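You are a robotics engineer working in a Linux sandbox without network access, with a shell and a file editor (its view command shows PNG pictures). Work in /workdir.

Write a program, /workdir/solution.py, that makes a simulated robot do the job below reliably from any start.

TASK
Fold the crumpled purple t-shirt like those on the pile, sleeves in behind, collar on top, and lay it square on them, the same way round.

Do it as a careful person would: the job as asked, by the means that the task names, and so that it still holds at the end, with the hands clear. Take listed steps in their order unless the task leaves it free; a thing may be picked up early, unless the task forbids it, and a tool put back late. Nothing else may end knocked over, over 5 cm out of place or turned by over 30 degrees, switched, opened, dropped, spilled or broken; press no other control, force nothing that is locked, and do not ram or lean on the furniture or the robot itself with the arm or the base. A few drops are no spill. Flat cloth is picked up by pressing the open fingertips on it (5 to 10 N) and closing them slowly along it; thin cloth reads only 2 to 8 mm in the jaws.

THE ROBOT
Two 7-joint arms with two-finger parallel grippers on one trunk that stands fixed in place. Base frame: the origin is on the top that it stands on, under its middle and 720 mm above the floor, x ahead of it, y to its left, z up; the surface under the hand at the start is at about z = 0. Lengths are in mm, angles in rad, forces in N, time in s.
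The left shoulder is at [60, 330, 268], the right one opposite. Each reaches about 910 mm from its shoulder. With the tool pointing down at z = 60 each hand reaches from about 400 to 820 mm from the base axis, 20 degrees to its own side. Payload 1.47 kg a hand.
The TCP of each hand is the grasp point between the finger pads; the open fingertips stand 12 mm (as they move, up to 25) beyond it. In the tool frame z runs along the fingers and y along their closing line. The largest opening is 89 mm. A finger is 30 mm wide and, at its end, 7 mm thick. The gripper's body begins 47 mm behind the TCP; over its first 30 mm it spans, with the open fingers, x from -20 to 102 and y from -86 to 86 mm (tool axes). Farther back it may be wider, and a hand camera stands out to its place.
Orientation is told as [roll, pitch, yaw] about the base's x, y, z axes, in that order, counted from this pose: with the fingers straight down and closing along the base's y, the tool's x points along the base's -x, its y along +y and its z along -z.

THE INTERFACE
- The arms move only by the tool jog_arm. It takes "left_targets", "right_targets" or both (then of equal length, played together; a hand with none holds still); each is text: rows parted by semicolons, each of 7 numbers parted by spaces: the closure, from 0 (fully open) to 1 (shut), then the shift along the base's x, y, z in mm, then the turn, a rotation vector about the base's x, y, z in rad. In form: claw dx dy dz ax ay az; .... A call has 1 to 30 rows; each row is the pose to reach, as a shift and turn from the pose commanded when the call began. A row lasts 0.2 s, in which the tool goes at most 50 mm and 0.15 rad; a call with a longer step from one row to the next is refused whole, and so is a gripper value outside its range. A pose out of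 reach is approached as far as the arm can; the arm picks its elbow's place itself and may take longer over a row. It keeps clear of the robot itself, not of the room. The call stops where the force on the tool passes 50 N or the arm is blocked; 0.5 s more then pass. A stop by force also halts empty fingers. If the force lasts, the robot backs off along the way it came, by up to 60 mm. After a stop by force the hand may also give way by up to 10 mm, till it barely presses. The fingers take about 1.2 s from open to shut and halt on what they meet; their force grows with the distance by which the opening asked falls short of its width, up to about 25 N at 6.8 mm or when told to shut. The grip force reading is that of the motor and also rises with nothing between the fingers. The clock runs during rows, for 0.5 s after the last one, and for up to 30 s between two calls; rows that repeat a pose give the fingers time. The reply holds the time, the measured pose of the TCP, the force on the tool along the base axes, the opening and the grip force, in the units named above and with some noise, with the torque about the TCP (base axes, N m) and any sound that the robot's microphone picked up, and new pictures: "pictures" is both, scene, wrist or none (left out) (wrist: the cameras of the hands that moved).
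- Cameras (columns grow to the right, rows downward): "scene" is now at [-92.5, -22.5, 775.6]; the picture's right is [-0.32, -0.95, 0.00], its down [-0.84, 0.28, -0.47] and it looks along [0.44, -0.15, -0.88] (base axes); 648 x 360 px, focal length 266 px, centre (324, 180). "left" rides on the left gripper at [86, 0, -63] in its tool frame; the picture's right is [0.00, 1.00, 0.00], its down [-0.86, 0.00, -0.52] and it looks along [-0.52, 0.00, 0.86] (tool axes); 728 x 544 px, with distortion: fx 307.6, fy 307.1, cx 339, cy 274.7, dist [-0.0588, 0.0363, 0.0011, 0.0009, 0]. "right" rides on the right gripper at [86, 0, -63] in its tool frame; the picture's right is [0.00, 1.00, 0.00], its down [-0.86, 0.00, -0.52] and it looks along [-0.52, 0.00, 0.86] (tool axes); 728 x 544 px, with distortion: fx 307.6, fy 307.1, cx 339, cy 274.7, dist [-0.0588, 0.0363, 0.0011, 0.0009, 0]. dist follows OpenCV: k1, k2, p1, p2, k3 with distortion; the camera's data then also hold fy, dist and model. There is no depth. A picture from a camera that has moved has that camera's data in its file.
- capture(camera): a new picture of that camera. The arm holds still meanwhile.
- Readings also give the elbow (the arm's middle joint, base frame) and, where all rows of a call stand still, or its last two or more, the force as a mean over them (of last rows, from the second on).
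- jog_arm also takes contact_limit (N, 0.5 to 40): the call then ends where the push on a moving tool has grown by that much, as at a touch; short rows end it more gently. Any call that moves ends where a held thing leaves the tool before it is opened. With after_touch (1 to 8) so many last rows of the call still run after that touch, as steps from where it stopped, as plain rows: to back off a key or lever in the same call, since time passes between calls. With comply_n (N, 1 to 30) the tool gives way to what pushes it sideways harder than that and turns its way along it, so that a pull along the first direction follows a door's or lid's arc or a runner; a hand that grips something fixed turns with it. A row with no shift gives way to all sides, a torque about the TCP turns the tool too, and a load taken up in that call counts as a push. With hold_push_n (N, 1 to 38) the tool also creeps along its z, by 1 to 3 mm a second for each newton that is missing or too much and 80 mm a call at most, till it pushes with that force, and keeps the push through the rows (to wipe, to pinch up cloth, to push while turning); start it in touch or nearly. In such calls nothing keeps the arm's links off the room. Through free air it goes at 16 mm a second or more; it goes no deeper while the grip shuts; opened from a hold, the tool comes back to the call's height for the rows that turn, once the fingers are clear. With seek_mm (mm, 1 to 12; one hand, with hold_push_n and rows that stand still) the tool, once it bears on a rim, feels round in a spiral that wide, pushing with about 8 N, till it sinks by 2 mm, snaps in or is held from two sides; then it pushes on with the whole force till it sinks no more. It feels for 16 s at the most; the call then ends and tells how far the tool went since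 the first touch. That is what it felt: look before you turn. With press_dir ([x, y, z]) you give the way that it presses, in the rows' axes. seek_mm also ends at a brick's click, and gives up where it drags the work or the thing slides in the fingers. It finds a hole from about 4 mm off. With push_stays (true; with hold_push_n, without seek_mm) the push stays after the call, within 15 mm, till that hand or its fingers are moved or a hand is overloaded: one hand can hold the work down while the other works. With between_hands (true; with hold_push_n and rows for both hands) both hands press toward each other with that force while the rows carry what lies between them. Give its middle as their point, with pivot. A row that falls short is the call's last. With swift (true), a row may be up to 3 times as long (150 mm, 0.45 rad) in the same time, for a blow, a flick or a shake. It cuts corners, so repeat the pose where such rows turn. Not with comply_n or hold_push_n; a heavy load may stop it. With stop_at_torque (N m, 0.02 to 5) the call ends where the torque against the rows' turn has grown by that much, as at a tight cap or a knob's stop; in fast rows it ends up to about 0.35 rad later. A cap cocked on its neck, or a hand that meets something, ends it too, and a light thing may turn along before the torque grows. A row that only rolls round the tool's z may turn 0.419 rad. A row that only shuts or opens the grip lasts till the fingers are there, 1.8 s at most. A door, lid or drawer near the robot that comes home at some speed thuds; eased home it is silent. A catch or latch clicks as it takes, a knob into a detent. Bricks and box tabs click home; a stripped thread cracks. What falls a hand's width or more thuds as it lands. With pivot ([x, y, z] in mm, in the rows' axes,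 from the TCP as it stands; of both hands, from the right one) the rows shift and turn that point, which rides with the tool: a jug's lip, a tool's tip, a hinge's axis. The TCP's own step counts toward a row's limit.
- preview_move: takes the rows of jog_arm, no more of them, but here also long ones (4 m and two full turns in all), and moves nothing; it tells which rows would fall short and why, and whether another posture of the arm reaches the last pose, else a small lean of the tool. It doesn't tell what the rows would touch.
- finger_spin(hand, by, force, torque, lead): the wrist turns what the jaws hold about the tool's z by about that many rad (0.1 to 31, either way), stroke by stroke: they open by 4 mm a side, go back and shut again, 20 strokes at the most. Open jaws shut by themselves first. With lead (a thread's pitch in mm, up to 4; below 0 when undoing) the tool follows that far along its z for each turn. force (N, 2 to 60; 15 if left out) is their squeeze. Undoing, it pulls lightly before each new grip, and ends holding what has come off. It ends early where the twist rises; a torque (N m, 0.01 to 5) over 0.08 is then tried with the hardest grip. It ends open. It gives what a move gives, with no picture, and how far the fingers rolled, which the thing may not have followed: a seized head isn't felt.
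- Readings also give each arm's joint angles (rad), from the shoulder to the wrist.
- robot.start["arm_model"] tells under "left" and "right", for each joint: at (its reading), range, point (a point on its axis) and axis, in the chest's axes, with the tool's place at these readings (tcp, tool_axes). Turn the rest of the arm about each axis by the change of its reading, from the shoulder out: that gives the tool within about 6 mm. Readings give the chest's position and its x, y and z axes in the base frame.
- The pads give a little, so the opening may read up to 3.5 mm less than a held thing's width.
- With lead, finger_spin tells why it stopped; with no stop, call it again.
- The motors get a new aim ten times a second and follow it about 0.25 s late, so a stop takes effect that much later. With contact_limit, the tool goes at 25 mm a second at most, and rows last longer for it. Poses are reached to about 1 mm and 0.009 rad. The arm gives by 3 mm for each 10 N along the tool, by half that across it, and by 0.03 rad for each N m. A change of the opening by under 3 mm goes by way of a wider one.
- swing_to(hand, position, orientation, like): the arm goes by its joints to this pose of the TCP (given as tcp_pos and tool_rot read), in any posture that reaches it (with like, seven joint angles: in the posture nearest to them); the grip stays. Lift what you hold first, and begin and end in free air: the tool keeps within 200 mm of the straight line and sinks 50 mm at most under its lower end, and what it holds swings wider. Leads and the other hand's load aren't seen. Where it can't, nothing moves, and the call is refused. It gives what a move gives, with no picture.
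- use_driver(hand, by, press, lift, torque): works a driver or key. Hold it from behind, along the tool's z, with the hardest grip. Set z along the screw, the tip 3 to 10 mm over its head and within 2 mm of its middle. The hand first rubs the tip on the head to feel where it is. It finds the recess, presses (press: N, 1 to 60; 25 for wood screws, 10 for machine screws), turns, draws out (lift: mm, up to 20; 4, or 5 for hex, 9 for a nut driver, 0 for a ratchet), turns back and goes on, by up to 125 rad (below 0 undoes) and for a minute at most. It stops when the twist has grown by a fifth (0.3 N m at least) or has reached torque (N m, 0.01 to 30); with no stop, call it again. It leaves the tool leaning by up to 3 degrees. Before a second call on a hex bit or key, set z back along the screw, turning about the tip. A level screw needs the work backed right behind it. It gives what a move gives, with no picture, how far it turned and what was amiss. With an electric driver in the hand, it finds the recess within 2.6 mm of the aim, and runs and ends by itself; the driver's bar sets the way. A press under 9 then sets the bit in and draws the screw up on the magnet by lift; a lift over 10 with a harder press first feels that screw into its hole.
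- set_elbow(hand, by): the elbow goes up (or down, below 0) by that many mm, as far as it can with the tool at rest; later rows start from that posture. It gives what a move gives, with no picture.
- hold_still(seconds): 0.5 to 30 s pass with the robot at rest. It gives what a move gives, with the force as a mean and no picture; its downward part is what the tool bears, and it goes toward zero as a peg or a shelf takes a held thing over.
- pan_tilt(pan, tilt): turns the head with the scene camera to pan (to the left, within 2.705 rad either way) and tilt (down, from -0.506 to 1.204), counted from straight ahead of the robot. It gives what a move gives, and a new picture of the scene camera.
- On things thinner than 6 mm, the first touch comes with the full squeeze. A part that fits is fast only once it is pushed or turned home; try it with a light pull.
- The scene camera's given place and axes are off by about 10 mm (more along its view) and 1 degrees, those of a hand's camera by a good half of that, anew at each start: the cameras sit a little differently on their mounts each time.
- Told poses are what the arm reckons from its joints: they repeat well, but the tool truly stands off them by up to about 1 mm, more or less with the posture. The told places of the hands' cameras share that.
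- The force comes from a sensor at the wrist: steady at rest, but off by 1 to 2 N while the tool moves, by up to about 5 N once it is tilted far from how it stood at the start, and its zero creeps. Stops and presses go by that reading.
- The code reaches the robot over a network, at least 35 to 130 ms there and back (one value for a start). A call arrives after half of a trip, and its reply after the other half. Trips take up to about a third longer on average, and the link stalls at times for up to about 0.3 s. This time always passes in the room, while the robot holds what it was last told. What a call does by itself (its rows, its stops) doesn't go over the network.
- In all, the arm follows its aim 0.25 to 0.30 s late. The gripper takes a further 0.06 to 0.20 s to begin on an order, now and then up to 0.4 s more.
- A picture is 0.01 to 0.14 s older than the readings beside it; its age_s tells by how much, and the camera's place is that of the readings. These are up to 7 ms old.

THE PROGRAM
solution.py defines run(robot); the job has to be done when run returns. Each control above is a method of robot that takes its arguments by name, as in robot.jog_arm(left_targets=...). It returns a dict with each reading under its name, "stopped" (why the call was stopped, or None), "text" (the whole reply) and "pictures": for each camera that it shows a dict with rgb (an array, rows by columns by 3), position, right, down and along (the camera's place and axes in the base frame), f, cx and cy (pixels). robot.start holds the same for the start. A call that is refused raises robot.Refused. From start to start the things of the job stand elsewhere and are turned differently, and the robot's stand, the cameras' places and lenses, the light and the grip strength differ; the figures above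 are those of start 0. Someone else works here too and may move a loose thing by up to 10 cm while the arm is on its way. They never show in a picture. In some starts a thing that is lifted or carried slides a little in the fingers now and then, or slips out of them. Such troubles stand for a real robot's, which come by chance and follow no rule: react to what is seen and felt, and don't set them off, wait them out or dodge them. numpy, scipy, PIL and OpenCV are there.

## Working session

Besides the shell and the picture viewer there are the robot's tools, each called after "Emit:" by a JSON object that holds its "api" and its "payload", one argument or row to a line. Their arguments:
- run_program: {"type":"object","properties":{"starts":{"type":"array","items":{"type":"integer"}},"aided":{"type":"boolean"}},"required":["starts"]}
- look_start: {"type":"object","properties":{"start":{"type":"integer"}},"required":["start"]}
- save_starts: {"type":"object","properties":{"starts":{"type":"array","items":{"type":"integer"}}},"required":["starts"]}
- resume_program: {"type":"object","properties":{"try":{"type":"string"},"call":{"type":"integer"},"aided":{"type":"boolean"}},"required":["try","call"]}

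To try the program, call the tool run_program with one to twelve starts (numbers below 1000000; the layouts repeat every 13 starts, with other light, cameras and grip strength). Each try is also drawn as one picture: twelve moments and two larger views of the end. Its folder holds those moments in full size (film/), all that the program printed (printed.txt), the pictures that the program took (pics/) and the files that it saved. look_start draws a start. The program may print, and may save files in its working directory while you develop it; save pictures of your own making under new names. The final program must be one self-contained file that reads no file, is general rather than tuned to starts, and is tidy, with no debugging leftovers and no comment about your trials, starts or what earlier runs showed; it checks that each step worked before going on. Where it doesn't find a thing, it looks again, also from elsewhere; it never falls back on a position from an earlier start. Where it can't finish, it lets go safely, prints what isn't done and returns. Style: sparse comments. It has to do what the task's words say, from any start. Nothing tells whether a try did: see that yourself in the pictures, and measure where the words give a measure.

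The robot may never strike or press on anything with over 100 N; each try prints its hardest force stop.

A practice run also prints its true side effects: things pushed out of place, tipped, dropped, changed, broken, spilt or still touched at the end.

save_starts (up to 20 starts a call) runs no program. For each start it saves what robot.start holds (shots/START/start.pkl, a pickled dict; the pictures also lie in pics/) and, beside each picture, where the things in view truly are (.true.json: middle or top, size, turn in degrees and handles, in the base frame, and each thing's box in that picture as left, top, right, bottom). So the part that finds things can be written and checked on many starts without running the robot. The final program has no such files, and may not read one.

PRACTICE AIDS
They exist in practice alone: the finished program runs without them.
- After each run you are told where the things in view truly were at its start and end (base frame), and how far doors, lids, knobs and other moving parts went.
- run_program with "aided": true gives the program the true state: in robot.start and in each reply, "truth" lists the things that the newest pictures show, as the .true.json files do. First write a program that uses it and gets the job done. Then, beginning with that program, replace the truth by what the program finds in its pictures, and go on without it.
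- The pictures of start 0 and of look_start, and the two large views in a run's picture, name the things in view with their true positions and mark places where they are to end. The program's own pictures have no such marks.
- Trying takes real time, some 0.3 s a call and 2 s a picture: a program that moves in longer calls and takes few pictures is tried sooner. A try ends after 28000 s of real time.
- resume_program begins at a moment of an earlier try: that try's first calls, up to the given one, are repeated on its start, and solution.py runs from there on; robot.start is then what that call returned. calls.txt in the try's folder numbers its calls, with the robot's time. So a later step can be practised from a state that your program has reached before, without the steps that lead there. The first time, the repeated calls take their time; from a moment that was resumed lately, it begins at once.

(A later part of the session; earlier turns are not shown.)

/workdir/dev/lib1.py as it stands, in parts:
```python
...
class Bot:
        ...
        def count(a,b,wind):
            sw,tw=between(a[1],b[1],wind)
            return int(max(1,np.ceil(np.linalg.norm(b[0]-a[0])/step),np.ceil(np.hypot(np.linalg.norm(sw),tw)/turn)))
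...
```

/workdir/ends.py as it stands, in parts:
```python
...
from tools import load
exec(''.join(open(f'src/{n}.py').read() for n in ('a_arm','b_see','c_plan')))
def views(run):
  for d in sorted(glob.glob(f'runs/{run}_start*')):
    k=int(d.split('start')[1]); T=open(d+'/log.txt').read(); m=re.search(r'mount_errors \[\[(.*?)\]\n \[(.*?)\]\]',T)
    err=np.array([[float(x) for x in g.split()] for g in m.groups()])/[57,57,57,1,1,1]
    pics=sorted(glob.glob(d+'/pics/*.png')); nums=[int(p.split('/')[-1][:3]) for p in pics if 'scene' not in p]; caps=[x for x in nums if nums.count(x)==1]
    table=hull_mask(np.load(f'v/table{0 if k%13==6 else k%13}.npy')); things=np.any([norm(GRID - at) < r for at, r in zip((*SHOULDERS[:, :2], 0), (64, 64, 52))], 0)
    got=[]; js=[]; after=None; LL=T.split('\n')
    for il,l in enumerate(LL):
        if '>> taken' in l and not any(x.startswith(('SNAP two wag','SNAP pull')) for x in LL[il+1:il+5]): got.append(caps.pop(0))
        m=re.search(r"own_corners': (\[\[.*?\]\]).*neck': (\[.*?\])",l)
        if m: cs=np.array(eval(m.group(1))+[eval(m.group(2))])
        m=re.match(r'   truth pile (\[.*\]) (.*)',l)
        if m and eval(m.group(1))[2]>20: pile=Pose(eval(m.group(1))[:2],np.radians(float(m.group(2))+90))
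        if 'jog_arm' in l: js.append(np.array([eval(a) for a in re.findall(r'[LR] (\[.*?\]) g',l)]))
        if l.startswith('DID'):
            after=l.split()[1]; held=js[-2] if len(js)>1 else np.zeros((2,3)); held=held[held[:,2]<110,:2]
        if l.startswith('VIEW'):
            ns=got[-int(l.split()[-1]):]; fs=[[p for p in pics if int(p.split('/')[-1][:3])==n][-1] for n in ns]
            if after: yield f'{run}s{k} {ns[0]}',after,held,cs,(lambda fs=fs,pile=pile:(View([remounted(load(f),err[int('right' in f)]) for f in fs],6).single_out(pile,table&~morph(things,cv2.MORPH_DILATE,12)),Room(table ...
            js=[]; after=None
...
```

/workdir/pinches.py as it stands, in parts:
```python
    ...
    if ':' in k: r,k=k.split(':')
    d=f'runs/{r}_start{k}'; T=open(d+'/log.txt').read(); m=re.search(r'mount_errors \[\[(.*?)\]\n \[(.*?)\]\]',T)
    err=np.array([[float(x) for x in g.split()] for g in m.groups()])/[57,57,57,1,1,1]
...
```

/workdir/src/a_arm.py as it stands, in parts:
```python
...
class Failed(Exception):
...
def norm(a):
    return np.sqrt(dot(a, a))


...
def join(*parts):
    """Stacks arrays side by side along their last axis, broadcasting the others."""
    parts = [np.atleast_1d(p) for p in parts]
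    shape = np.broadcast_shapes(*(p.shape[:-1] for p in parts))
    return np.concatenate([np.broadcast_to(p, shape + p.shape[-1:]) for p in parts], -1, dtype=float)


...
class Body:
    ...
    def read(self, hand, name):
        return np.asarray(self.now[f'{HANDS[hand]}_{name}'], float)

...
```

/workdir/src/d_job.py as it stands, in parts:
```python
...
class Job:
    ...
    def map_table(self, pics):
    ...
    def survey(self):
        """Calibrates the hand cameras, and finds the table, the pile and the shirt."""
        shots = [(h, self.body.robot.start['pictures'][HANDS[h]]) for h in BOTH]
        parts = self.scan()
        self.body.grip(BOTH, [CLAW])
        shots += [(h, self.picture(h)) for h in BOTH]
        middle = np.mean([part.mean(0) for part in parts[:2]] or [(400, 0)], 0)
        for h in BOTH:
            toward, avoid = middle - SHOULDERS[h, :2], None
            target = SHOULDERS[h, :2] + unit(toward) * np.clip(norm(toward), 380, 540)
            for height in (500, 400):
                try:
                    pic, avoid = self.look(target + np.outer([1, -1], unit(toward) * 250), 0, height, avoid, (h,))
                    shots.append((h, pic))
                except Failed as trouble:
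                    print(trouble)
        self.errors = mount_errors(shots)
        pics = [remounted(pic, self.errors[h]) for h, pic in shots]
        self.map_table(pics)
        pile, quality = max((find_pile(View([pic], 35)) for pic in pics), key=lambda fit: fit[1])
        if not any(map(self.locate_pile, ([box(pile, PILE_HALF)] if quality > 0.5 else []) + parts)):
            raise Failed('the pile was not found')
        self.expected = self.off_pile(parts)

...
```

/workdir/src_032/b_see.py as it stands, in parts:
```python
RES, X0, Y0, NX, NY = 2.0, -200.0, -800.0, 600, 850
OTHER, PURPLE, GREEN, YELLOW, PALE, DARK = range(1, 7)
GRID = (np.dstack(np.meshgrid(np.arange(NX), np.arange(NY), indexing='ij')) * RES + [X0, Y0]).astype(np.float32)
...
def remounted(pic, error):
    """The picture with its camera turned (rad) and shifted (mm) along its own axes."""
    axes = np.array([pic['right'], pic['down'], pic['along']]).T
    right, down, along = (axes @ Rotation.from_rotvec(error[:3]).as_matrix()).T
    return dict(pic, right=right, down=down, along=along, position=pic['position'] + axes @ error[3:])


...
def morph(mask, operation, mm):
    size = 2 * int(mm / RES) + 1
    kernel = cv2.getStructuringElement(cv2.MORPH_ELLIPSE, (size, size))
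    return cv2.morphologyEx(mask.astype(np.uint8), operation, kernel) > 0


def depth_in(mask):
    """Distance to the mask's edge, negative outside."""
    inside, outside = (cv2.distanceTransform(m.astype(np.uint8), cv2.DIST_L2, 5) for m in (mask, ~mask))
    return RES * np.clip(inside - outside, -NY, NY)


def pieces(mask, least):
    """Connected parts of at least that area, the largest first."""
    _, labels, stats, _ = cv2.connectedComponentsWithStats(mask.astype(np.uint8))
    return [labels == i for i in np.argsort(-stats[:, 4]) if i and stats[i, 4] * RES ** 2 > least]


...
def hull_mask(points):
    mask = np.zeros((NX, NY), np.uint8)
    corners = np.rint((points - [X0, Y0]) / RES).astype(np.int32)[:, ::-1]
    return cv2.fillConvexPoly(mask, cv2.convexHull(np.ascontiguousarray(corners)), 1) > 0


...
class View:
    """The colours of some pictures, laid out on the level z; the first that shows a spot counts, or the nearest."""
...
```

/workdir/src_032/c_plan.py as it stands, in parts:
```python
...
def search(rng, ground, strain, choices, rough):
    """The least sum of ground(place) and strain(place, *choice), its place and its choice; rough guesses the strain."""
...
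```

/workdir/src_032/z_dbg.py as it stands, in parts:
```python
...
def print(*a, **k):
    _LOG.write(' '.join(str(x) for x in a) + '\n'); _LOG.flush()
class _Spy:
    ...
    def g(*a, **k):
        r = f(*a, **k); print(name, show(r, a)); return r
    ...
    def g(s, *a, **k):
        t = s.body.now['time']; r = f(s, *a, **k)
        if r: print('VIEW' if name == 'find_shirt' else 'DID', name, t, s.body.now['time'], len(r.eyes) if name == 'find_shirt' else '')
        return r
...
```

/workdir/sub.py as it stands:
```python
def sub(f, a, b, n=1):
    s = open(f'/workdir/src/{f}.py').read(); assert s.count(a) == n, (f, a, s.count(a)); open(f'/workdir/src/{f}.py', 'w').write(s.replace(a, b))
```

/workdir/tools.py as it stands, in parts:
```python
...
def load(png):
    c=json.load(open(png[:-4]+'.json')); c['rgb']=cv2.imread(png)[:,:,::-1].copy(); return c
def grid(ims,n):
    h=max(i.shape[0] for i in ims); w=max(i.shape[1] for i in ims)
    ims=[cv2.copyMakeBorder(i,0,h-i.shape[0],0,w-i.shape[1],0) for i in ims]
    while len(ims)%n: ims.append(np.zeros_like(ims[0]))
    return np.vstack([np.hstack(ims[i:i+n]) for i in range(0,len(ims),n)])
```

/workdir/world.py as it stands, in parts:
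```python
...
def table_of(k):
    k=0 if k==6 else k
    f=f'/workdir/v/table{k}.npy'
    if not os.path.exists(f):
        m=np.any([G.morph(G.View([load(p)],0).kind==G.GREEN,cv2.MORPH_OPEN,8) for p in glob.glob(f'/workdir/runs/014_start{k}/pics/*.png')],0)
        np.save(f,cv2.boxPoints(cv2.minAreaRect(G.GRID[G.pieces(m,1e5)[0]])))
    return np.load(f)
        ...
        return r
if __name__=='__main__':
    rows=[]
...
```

View /workdir/v/a.png

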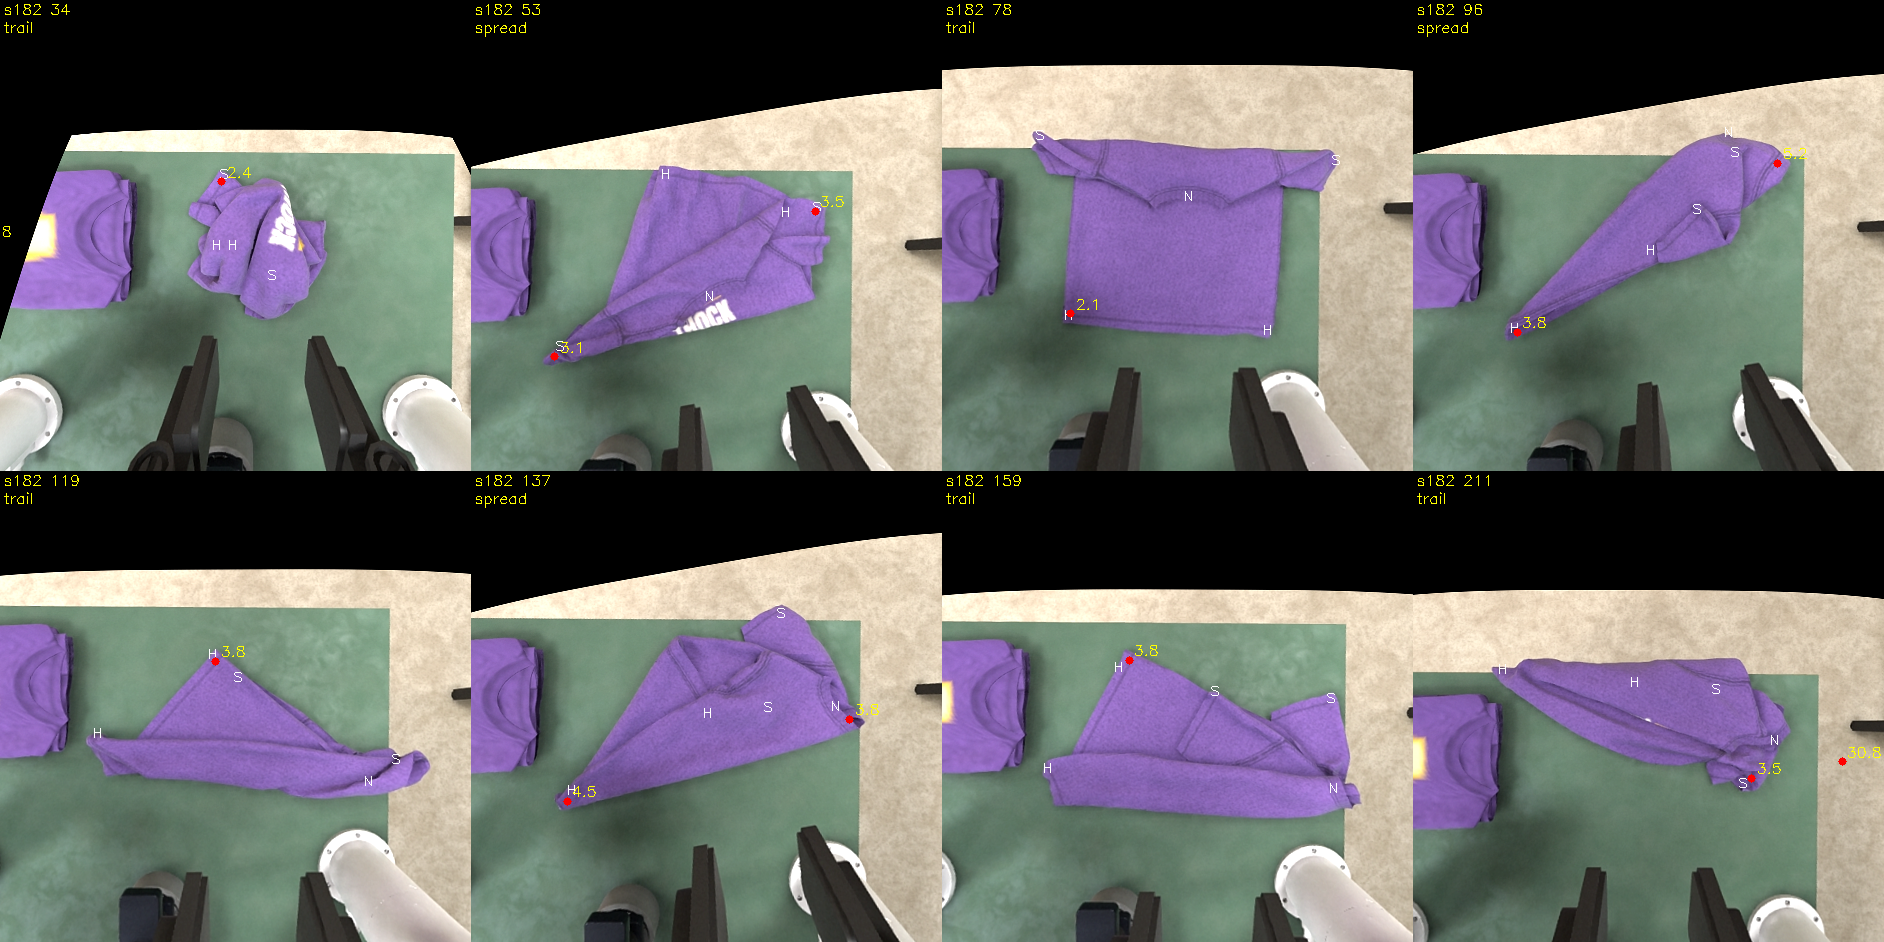

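```bash
cd /workdir; awk '/VIEW find_shirt 411/{p=1} p' runs/032_start182/log.txt | grep -v 'truth pile' | cut -c1-250 | head -36; ls runs/032_start182/film
```

```text
00_0s.png
01_15s.png
02_40s.png
03_86s.png
04_115s.png
05_152s.png
06_201s.png
07_251s.png
08_316s.png
09_442s.png
10_478s.png
11_509s.png
```

```bash
cd /workdir; grep -n 'VIEW\|DID\|search\|why' runs/032_start182/log.txt | cut -c1-200; n=$(grep -n 'VIEW' runs/032_start182/log.txt | tail -1 | cut -d: -f1); sed -n "$n,\$p" runs/032_start182/log.txt | grep -v 'truth pile' | cut -c1-250 | head -30
```

```text
60:VIEW find_shirt 44.5 51.3 1
64:search 0.37 ground 0.13 [ 304. -361.] -112 [5.19 0.   0.  ]
65:search 0.16 ground 0.09 [193. 109.] 121 [5.19 0.   0.  ]
79:DID trail 51.3 82.6 
87:VIEW find_shirt 82.6 88.2 1
91:search 1.38 ground 0.01 [ 562. -138.] 0 [60.    1.   -1.57 -1.57]
109:DID spread 88.2 127.8 
118:VIEW find_shirt 127.8 133.8 1
123:search 6.74 ground 0.03 [140.  -6.] 148 [0. 1. 0. 0.]
124:why 0:strain1=1.6(q7 -1.2) 0:tilt1=0.8
125:search 0.52 ground 0.14 [ 354. -370.] -106 [3.82 0.   0.  ]
126:search 0.12 ground 0.02 [192.  96.] 123 [6.96 0.   0.  ]
141:DID trail 133.8 164.2 
149:VIEW find_shirt 164.2 168.8 1
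153:search 1.20 ground 0.01 [ 133. -134.] -182 [60.    1.   -1.57 -1.57]
171:DID spread 168.8 207.5 
180:VIEW find_shirt 207.5 213.9 1
185:search 0.59 ground 0.08 [ 503. -298.] -48 [5.12 0.   0.  ]
186:search 0.17 ground 0.09 [202. 100.] 122 [1.97 0.   0.  ]
201:DID trail 213.9 250.6 
209:VIEW find_shirt 250.6 256.4 1
213:search 1.63 ground 0.01 [ 124. -132.] -180 [60.    1.   -1.57 -1.57]
231:DID spread 256.4 293.6 
240:VIEW find_shirt 293.6 300.1 1
245:search 0.63 ground 0.10 [ 482. -315.] -50 [5.39 0.   0.  ]
246:search 0.12 ground 0.07 [501. 162.] 76 [5.39 0.   0.  ]
261:DID trail 300.1 336.0 
269:VIEW find_shirt 336.0 341.3 1
274:search 1.04 ground 0.02 [ 559. -139.] -2 [60.    1.   -1.57 -1.57]
298:VIEW find_shirt 372.1 378.2 1
303:search 1.13 ground 0.02 [ 560. -133.] 1 [60.    1.   -1.57 -1.57]
327:VIEW find_shirt 405.4 411.4 1
332:search 0.25 ground 0.03 [ 315. -365.] -111 [-0.65  0.    0.  ]
333:search 0.44 ground 0.13 [202.  99.] 122 [2.49 0.   0.  ]
348:DID trail 411.4 451.6 
VIEW find_shirt 405.4 411.4 1
dock (np.float64(0.6846057203879212), [])
face 0.004783068360252814 [0. 0.] [0.12]
find_shoulders None
find_hem None
search 0.25 ground 0.03 [ 315. -365.] -111 [-0.65  0.    0.  ]
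search 0.44 ground 0.13 [202.  99.] 122 [2.49 0.   0.  ]
#176 swing_to real 2 t=415.5 L [341.1, 429.6, 355.3] g31.1 F[0.3, 0.6, 0.0] q3=-0.01 q7=-0.33 R [389.6, -267.6, 452.0] g30.8 F[0.7, 0.4, -0.2] q3=0.00 q7=0.20 
#177 swing_to real 1 t=416.9 L [341.1, 429.5, 355.3] g31.1 F[0.3, 0.5, 0.0] q3=-0.01 q7=-0.33 R [340.3, -430.7, 524.9] g30.8 F[0.2, 0.8, 0.5] q3=-0.00 q7=-0.34 
#178 swing_to real 1 t=418.3 L [472.8, 260.2, 301.0] g31.1 F[0.4, 0.3, -0.1] q3=0.02 q7=-0.05 R [340.6, -430.4, 524.9] g30.8 F[0.5, 0.0, -0.1] q3=0.00 q7=-0.34 
#179 swing_to real 1 t=419.9 L [480.3, -5.7, 247.2] g31.1 F[0.4, 0.5, -0.4] q3=0.01 q7=0.24 R [340.4, -430.7, 524.9] g30.8 F[0.5, 0.0, 0.3] q3=0.00 q7=-0.34 
#180 swing_to real 1 t=422.1 L [308.8, -273.8, 195.9] g31.1 F[0.3, 0.4, 0.0] q3=0.01 q7=0.53 R [340.5, -430.3, 524.8] g30.8 F[0.3, 0.0, 0.5] q3=0.00 q7=-0.34 
   >> taken
   truth {'own_corners': [[498.0, 149.0, -13.0], [475.0, -76.0, 23.0], [303.0, -261.0, 1.0], [463.0, -216.0, 8.0]], 'neck': [377.0, -314.0, 11.0], 'lies_open': 0.38, 'top_z': 33.0, 'corners': [[304.0, -274.0, 17.0], [439.0, -323.0, 8.0], [506.0, 159.
#182 jog_arm real 2 t=423.9 L [310.8, -276.7, 31.1] g44.4 F[0.4, 0.5, 0.5] q3=0.02 q7=0.54 R [340.4, -430.3, 524.8] g30.8 F[0.5, 0.2, 0.2] q3=0.00 q7=-0.34 
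#183 jog_arm real 29 t=431.2 L [311.8, -277.1, 27.5] g3.5 F[1.1, 0.6, 5.5] q3=0.02 q7=0.54 R [340.4, -430.3, 524.9] g30.8 F[0.6, 0.3, 0.3] q3=-0.00 q7=-0.34 
#184 jog_arm real 28 t=438.2 L [501.4, 173.1, 615.5] g3.1 F[0.4, 0.6, -0.8] q3=-0.30 q7=0.58 R [340.4, -430.4, 524.8] g30.8 F[0.6, 0.1, 0.3] q3=-0.00 q7=-0.34 
#185 jog_arm real 15 t=441.5 L [501.3, 173.2, 614.6] g3.1 F[0.3, 0.5, -0.6] q3=-0.28 q7=0.58 R [340.5, -430.4, 524.9] g30.8 F[0.5, 0.7, 0.3] q3=-0.00 q7=-0.34 
#186 jog_arm real 26 t=447.7 L [311.8, -358.3, 42.3] g3.1 F[1.1, 1.1, 0.0] q3=0.03 q7=0.54 R [340.3, -430.6, 524.9] g30.8 F[0.3, 0.3, 0.0] q3=-0.00 q7=-0.34 
#187 jog_arm real 10 t=449.1 L [311.8, -358.3, 42.1] g31.1 F[0.3, 0.5, 0.0] q3=0.03 q7=0.54 R [340.4, -430.5, 524.9] g30.8 F[0.2, 0.6, 0.2] q3=-0.00 q7=-0.34 
#188 jog_arm real 7 t=451.6 L [311.2, -356.5, 192.9] g31.1 F[0.3, 0.4, -0.1] q3=0.01 q7=0.53 R [340.4, -430.5, 524.9] g30.8 F[0.1, 0.3, 0.4] q3=-0.00 q7=-0.34 
DID trail 411.4 451.6 
#189 swing_to real 1 t=453.2 L [511.2, -45.5, 246.9] g31.1 F[0.3, 0.3, -0.2] q3=-0.05 q7=0.09 R [340.7, -429.9, 524.8] g30.8 F[0.5, 0.3, 0.3] q3=-0.00 q7=-0.34 
#190 swing_to real 1 t=455.4 L [497.6, 253.2, 301.2] g31.1 F[0.3, 0.5, -0.1] q3=0.01 q7=-0.15 R [340.6, -429.9, 524.7] g30.8 F[0.7, 0.3, 0.5] q3=-0.00 q7=-0.34 
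#191 swing_to real 1 t=457.6 L [341.2, 429.4, 355.0] g31.1 F[0.3, 0.5, -0.2] q3=-0.01 q7=-0.34 R [340.6, -430.0, 524.7] g30.8 F[0.3, 0.3, 0.6] q3=-0.00 q7=-0.34 
#192 swing_to real 1 t=459.8 L [341.1, 429.4, 354.9] g31.1 F[0.3, 0.4, -0.2] q3=-0.01 q7=-0.34 R [391.8, -276.2, 468.1] g30.8 F[0.2, 0.7, 0.4] q3=0.01 q7=0.17 
#193 swing_to real 1 t=461.3 L [341.1, 429.5, 354.9] g31.1 F[0.3, 0.4, -0.1] q3=-0.01 q7=-0.34 R [353.9, -96.6, 411.5] g30.8 F[0.7, 0.5, 0.7] q3=-0.02 q7=0.81 
   >> taken
   truth {'own_corners': [[523.0, -299.0, -718.0], [505.0, -263.0, -675.0], [702.0, -205.0, -709.0], [491.0, -243.0, -634.0]], 'neck': [571.0, -144.0, -718.0], 'lies_open': 0.19, 'top_z': -612.0, 'corners': [[439.0, -256.0, -650.0], [548.0, -342.0, -
#195 swing_to real 1 t=463.2 L [341.3, 429.2, 355.0] g31.1 F[0.4, 0.4, -0.1] q3=-0.01 q7=-0.34 R [391.4, -276.9, 383.3] g30.8 F[0.5, 0.3, 0.4] q3=0.01 q7=0.17 
```

```bash
cd /workdir; cat > ttab.py <<'E'
import sys,re,glob
from tools import *
exec(''.join(open(f'src/{n}.py').read() for n in ('a_arm','b_see','c_plan','d_job')))
def table_of(d):
    k=int(d.split('start')[1]); T=open(d+'/log.txt').read(); m=re.search(r'mount_errors \[\[(.*?)\]\n \[(.*?)\]\]',T)
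    err=np.array([[float(x) for x in g.split()] for g in m.groups()])/[57,57,57,1,1,1]
    pics=sorted(glob.glob(d+'/pics/*.png')); nums=[int(p.split('/')[-1][:3]) for p in pics if 'scene' not in p]
    ncap=T[:T.index('mount_errors')].count('>> taken')
    scenes=[p for p in pics if 'scene' in p and int(p.split('/')[-1][:3])>0]
    hand=[p for p in pics if 'scene' not in p and (int(p.split('/')[-1][:3])==0)]+[p for p in pics if 'scene' not in p and nums.count(int(p.split('/')[-1][:3]))==1][:ncap]
    return k,[load(p) for p in scenes[:2]],[remounted(load(p),err[int('right' in p)]) for p in hand],scenes[:2]+hand
if __name__=='__main__':
    ims=[]
    for a in sys.argv[1:]:
        r,k=a.split(':'); k,sc,hp,names=table_of(f'runs/{r}_start{k}'); print(names)
        j=Job.__new__(Job); j.green,j.covered=np.zeros((2,NX,NY),bool); j.map_table(sc); j.map_table(hp)
        true=hull_mask(np.load(f'v/table{0 if k%13==6 else k%13}.npy'))
        for p in sc+hp:
            v=View([p],0); im=np.zeros((NX,NY,3),np.uint8); im[v.kind==GREEN]=(0,160,0); im[v.cloth]=(160,0,160); im[v.blind]=(40,40,40)
            im[morph(true,cv2.MORPH_GRADIENT,2)]=(255,255,255); im[morph(j.table,cv2.MORPH_GRADIENT,2)]=(0,0,255); ims.append(im[::-1,::-1][100:,100:-100][::2,::2].copy())
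    cv2.imwrite('v/a.png',grid(ims,5))
E
python ttab.py 032:182; ls runs/032_start182/pics | head -30
```

```text
['runs/032_start182/pics/004_scene.png', 'runs/032_start182/pics/005_scene.png', 'runs/032_start182/pics/000_left.png', 'runs/032_start182/pics/000_right.png', 'runs/032_start182/pics/007_left.png', 'runs/032_start182/pics/008_right.png', 'runs/032_start182/pics/012_left.png', 'runs/032_start182/pics/015_left.png', 'runs/032_start182/pics/021_right.png', 'runs/032_start182/pics/024_right.png']
000_left.json
000_left.png
000_right.json
000_right.png
000_scene.json
000_scene.png
004_scene.json
004_scene.png
005_scene.json
005_scene.png
007_left.json
007_left.png
008_right.json
008_right.png
012_left.json
012_left.png
015_left.json
015_left.png
021_right.json
021_right.png
024_right.json
024_right.png
029_left.json
029_left.png
034_right.json
034_right.png
038_right.json
038_right.png
053_right.json
053_right.png
```

View /workdir/v/a.png

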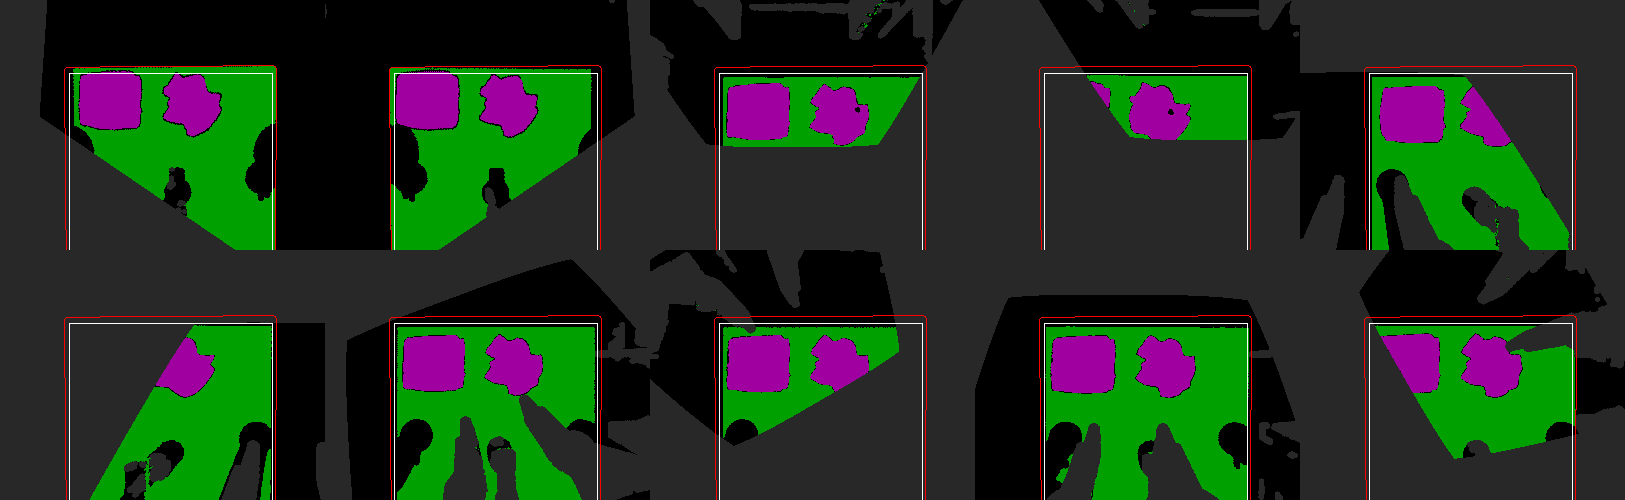

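```bash
cd /workdir; cat > ttab2.py <<'E'
from ttab import *
ims=[]; seen=set()
for d in sorted(glob.glob('runs/032_start*'))+sorted(glob.glob('runs/031_start*')):
    k,sc,hp,names=table_of(d)
    j=Job.__new__(Job); j.green,j.covered=np.zeros((2,NX,NY),bool); j.map_table(sc); rough=j.table; j.map_table(hp)
    top=pieces(morph(j.green|j.covered,cv2.MORPH_CLOSE,25),1e5)[0]
    g=np.any([morph(View([p],0).kind==GREEN,cv2.MORPH_OPEN,6) for p in hp],0)&top
    hand=hull_mask(GRID[g]); new=hull_mask(GRID[hand|(depth_in(rough)>35)])
    near=(GRID[...,0]>150)&(norm(GRID-[60,0])<800)
    edge=morph(new,cv2.MORPH_GRADIENT,2)&near
    print(k,k%13,np.percentile(depth_in(j.table)[edge],[10,50,90]).round(), (depth_in(hand)[edge]<-4).mean().round(2))
    im=np.zeros((NX,NY,3),np.uint8); im[g]=(0,120,0); im[morph(j.table,cv2.MORPH_GRADIENT,2)]=(0,0,255); im[morph(new,cv2.MORPH_GRADIENT,2)]=(255,255,255)
    im=cv2.resize(im[::-1,::-1],None,fx=0.37,fy=0.37,interpolation=cv2.INTER_AREA).copy(); cv2.putText(im,f'{k} L{k%13}',(3,14),0,0.5,(0,255,255),1); ims.append(im)
    np.save(f'v/newtable_{k%13}_{k}.npy',GRID[morph(new,cv2.MORPH_GRADIENT,2)&new | new&(depth_in(new)>0)&((GRID[...,0]<=X0)|(np.abs(GRID[...,1])>=798)|(GRID[...,0]>=990))])
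cv2.imwrite('v/a.png',grid(ims,6))
E
python ttab2.py; cat world.py | head -60; cat wall.sh
```

```text
180 11 [-3. -2.  2.] 0.0
182 0 [ 6. 32. 36.] 0.15
183 1 [-2.  2. 18.] 0.0
186 4 [-2.  2.  4.] 0.0
187 5 [ 4. 10. 16.] 0.15
188 6 [ 4.  8. 20.] 0.0
190 8 [-2.  2.  4.] 0.0
191 9 [ 2.  6. 32.] 0.0
194 12 [-4. -2.  2.] 0.0
198 3 [ 4.  7. 13.] 0.0
203 8 [24. 28. 32.] 0.0
205 10 [10. 14. 18.] 0.0
169 0 [-2. 22. 34.] 0.23
171 2 [-2.  3.  8.] 0.0
172 3 [-3. -2.  2.] 0.0
174 5 [-4.  2. 28.] 0.0
175 6 [ 4. 10. 16.] 0.0
176 7 [ 4.  8. 14.] 0.0
177 8 [ 2.  6. 11.] 0.0
178 9 [ 2.  7. 14.] 0.0
179 10 [-2. -2.  2.] 0.0
181 12 [ 4. 20. 28.] 0.08
185 3 [ 3.  8. 20.] 0.0
192 10 [-2.  2.  2.] 0.0
"""Stand-in world: drawn cloth states + kinematics. usage: world.py layouts..."""
import sys,os,time,glob,pickle,runpy,cv2,numpy as np
from fake import Fake,Rot,R0
import tcal as G
from tools import load,grid
V=lambda *a: np.array(a,float)
def table_of(k):
    k=0 if k==6 else k
    f=f'/workdir/v/table{k}.npy'
    if not os.path.exists(f):
        m=np.any([G.morph(G.View([load(p)],0).kind==G.GREEN,cv2.MORPH_OPEN,8) for p in glob.glob(f'/workdir/runs/014_start{k}/pics/*.png')],0)
        np.save(f,cv2.boxPoints(cv2.minAreaRect(G.GRID[G.pieces(m,1e5)[0]])))
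    return np.load(f)
PU,YE,WH,GR=(120,60,160),(240,200,60),(235,235,235),(70,110,80)
def mirror(p): return np.array(p+[(-a,b) for a,b in p[::-1]],float)
KEY=[(mirror([(35,-105),(47,-176)]),YE),(mirror([(50,-183),(50,-221)]),WH)]
DIAG=[(np.array([(-172,-467),(-174,-190),(-212,-209),(-267,-117),(-145,-46),(-68,-13),(-56,-2),(-45,-9),(-30,-14),(0,-17),(30,-14),(45,-9),(56,-2),(68,-13),(145,-46),(267,-117),(212,-209),(174,-191)],float),PU)]+KEY
HALF=[(mirror([(0,-10),(56,0),(174,-18),(174,-60),(260,-130),(205,-210),(174,-190),(174,-244)]),PU)]+KEY
FLAT=[(mirror([(0,-17),(30,-14),(45,-9),(56,-2),(68,-13),(145,-46),(267,-117),(212,-209),(174,-191),(174,-467)]),PU)]+KEY
PILE=[(mirror([(103,-30+3),(101,-250+3)])+[0,27],PU)]+[(p+[0,5],c) for p,c in KEY]
class World(Fake):
    def __init__(s,k,var=0):
        super().__init__(k,lambda n:[]); s.table=table_of(k); t=G.T[k]; s.pile=G.Pose(t[:2],np.radians(t[2]+90)); s.k=k
        import json
        c=[t for f in ('scene','left','right') for t in json.load(open(f'/workdir/shots/{k}/pics/000_{f}.true.json'))['things'] if t['name']=='purple t-shirt'][0]
        m=V(*c['centre'][:2]); s.shirt=[(m+0.8*(np.array(c['corners'])[:,:2]-m),PU)]
        if var:
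            g=np.random.default_rng(var); mir=V(1,-1 if var%2 else 1)
            for _ in range(999):
                d=g.uniform(-90,90,2); T=(s.table+d)*mir; m=G.hull_mask(T); ins=cv2.distanceTransform(m.astype(np.uint8),cv2.DIST_L2,5)*2
                P=G.Pose((s.pile.at+d)*mir,s.pile.angle*mir[1])
                if G.sample(ins,np.array([(60,330),(60,-330),(0,0.)])).min()>60 and min(G.norm(P.at-b) for b in ((60,330),(60,-330),(0,0)))>240: break
            s.table=T; s.pile=P; s.shirt=[((s.shirt[0][0]+d)*mir,PU)]; s.k=f'{k}/{var}'
        s.claw={'left':0,'right':0}; s.path=[]; s.ims=[]; s.rng=np.random.default_rng(k); s.t=0
        s.mount={}
        for h in s.ch:
            p,R=s.pose(h); c=s.start['pictures'][h]; s.mount[h]=(R.T@(c['position']-p),R.T@np.array([c['right'],c['down'],c['along']]).T)
        s.start['pictures']={h:s.shot(h) for h in ('left','right')}|{'scene':s.start['pictures']['scene']}
    def pose(s,h):
        p,R,_,_=s.ch[h].forward(s.q[h]); return p[0],R[0]
    def render(s,c):
        H,W=c['rgb'].shape[:2]; im=np.full((H,W,3),(200,190,170),np.uint8)
        def fill(P,z,col):
            P=np.concatenate([np.linspace(a,b,25) for a,b in zip(P,np.roll(P,-1,0))])
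            d=np.c_[P,np.full(len(P),z)]-c['position']; ax=np.array([c['right'],c['down'],c['along']]); q=d@ax.T
            q[:,2]=np.maximum(q[:,2],np.hypot(q[:,0],q[:,1])/2.2)
            cv2.fillPoly(im,[np.rint(G.project(c,(q@ax+c['position']).astype(np.float32))).astype(np.int32)],col)
        fill(s.table,0,GR)
        for P,col in s.shirt: fill(P,5,col)
        for P,col in PILE: fill(s.pile.shifted(0,110)(*P.T),35,col)
        return dict(c,rgb=im)
    def shot(s,h):
        p,R=s.pose(h); a=R@s.mount[h][1]
        return s.render(dict(s.st['pictures'][h],position=p+R@s.mount[h][0],right=a[:,0],down=a[:,1],along=a[:,2]))
    def capture(s,camera): return s.pan_tilt(0,1) if camera=='scene' else dict(text='',stopped=None,pictures={camera:s.shot(camera)})
    def pan_tilt(s,pan,tilt):
        a=V(np.cos(pan)*np.cos(tilt),np.sin(pan)*np.cos(tilt),-np.sin(tilt)); r=V(np.sin(pan),-np.cos(pan),0)
        return dict(s.reply(),pictures={'scene':s.render(dict(s.st['pictures']['scene'],along=a,right=r,down=np.cross(a,r)))})
    def reply(s):
        r=super().reply(); r['pictures']={}; r['time']=round(s.t,1)
sh build.sh; (python world.py a.png ${1-0 1 2 3 4 5} > /tmp/o1 2>&1 &  python world.py b.png ${2-7 8 9 10 11 12} > /tmp/o2 2>&1; wait); cat /tmp/o1 /tmp/o2 | sed 's/\[[^]]*\] -\?[0-9]* \[[^]]*\]//g; s/search/S/g; s/ground/g/g; s/np.float[0-9]*//g; s/side \[[^]]*\]//g; s/DID \([a-z_]*\) [0-9. ]*/\1 /g; s/Traceback.*line/TB/'
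python -c "
import cv2,numpy as np
cv2.imwrite('v/c.png',np.vstack([cv2.imread('v/a.png'),cv2.imread('v/b.png')]))"
```

View /workdir/v/a.png

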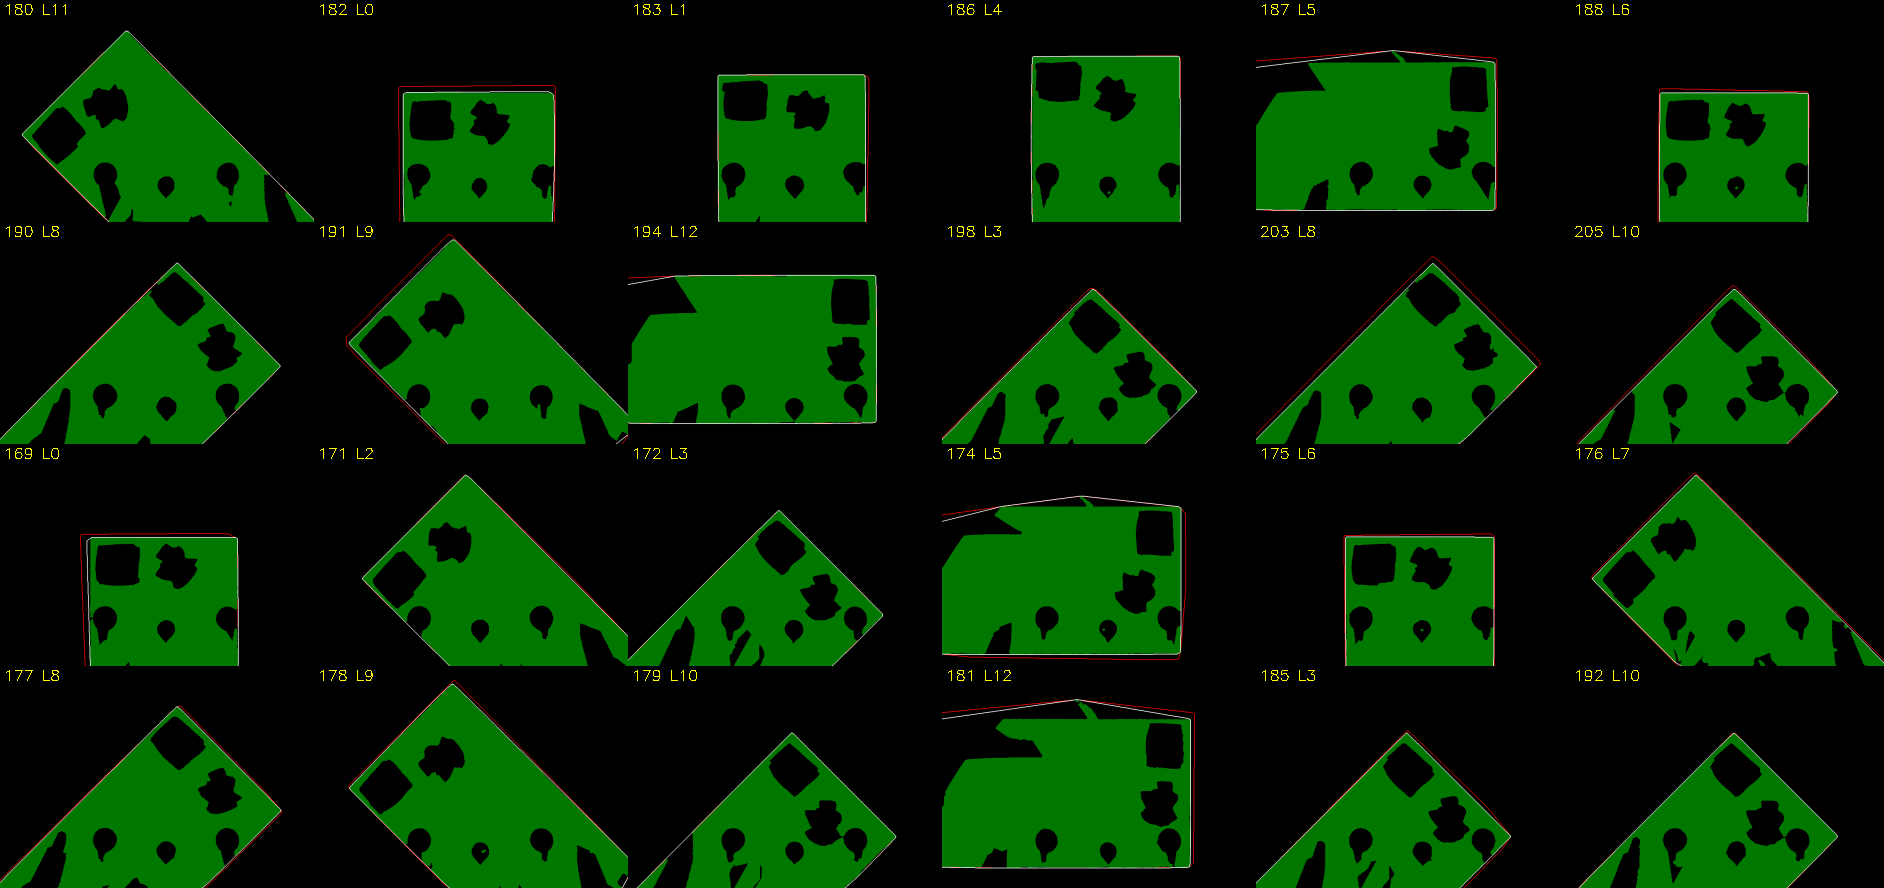

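```bash
cd /workdir; python - <<'E'
from sub import sub
sub('d_job','''        self.green, self.covered = np.zeros((2, NX, NY), bool)
''','''        self.table, self.top = np.zeros((2, NX, NY), bool)
''')
sub('d_job','''    def map_table(self, pics):
        for pic in pics:
            view = View([pic], 0)
            self.green |= morph(view.kind == GREEN, cv2.MORPH_OPEN, 6)
            self.covered |= view.cloth
        top = pieces(morph(self.green | self.covered, cv2.MORPH_CLOSE, 25), 1e5)
        if not top:
            raise Failed('the table was not seen')
        self.table = hull_mask(GRID[top[0] & self.green])
''','''    def map_table(self, pics, doubt):
        """Adds to the table what these pictures show of it, less a margin for their camera's error."""
        views = [View([pic], 0) for pic in pics]
        green = np.any([morph(view.kind == GREEN, cv2.MORPH_OPEN, 6) for view in views], 0)
        self.top |= green | np.any([view.cloth for view in views], 0)
        top = pieces(morph(morph(self.top, cv2.MORPH_CLOSE, 25), cv2.MORPH_OPEN, 45), 1e5)
        if not top or not (top[0] & green).any():
            raise Failed('the table was not seen')
        self.table = hull_mask(GRID[self.table | (depth_in(hull_mask(GRID[top[0] & green])) > doubt)])
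''')
sub('d_job','''        self.map_table(pics)
        cloth = np.any([View([pic], 25).cloth for pic in pics], 0)
        return [GRID[part] for part in pieces(cloth & self.table, 4000)]''','''        self.map_table(pics, 45)
        cloth = np.any([View([pic], 25).cloth for pic in pics], 0)
        return [GRID[part] for part in pieces(cloth & (depth_in(self.table) > -45), 4000)]''')
sub('d_job','''        self.map_table(pics)
        pile,''','''        self.map_table(pics, 0)
        pile,''')
E
cat > ttab2.py <<'E'
from ttab import *
ims=[]; seen=set()
for d in sorted(glob.glob('runs/032_start*'))+sorted(glob.glob('runs/031_start*')):
    k,sc,hp,names=table_of(d)
    j=Job.__new__(Job); j.table,j.top=np.zeros((2,NX,NY),bool); j.map_table(sc,45); j.map_table(hp,0); new=j.table
    g=np.any([morph(View([p],0).kind==GREEN,cv2.MORPH_OPEN,6) for p in hp],0)
    im=np.zeros((NX,NY,3),np.uint8); im[g]=(0,120,0); im[j.things]=(0,0,255); im[morph(new,cv2.MORPH_GRADIENT,2)]=(255,255,255)
    im=cv2.resize(im[::-1,::-1],None,fx=0.37,fy=0.37,interpolation=cv2.INTER_AREA).copy(); cv2.putText(im,f'{k} L{k%13}',(3,14),0,0.5,(0,255,255),1); ims.append(im)
    np.save(f'v/newtable_{k%13}_{k}.npy',cv2.convexHull(GRID[new])[:,0])
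cv2.imwrite('v/a.png',grid(ims,6))
E
python ttab2.py
```

```text
(no output)
```

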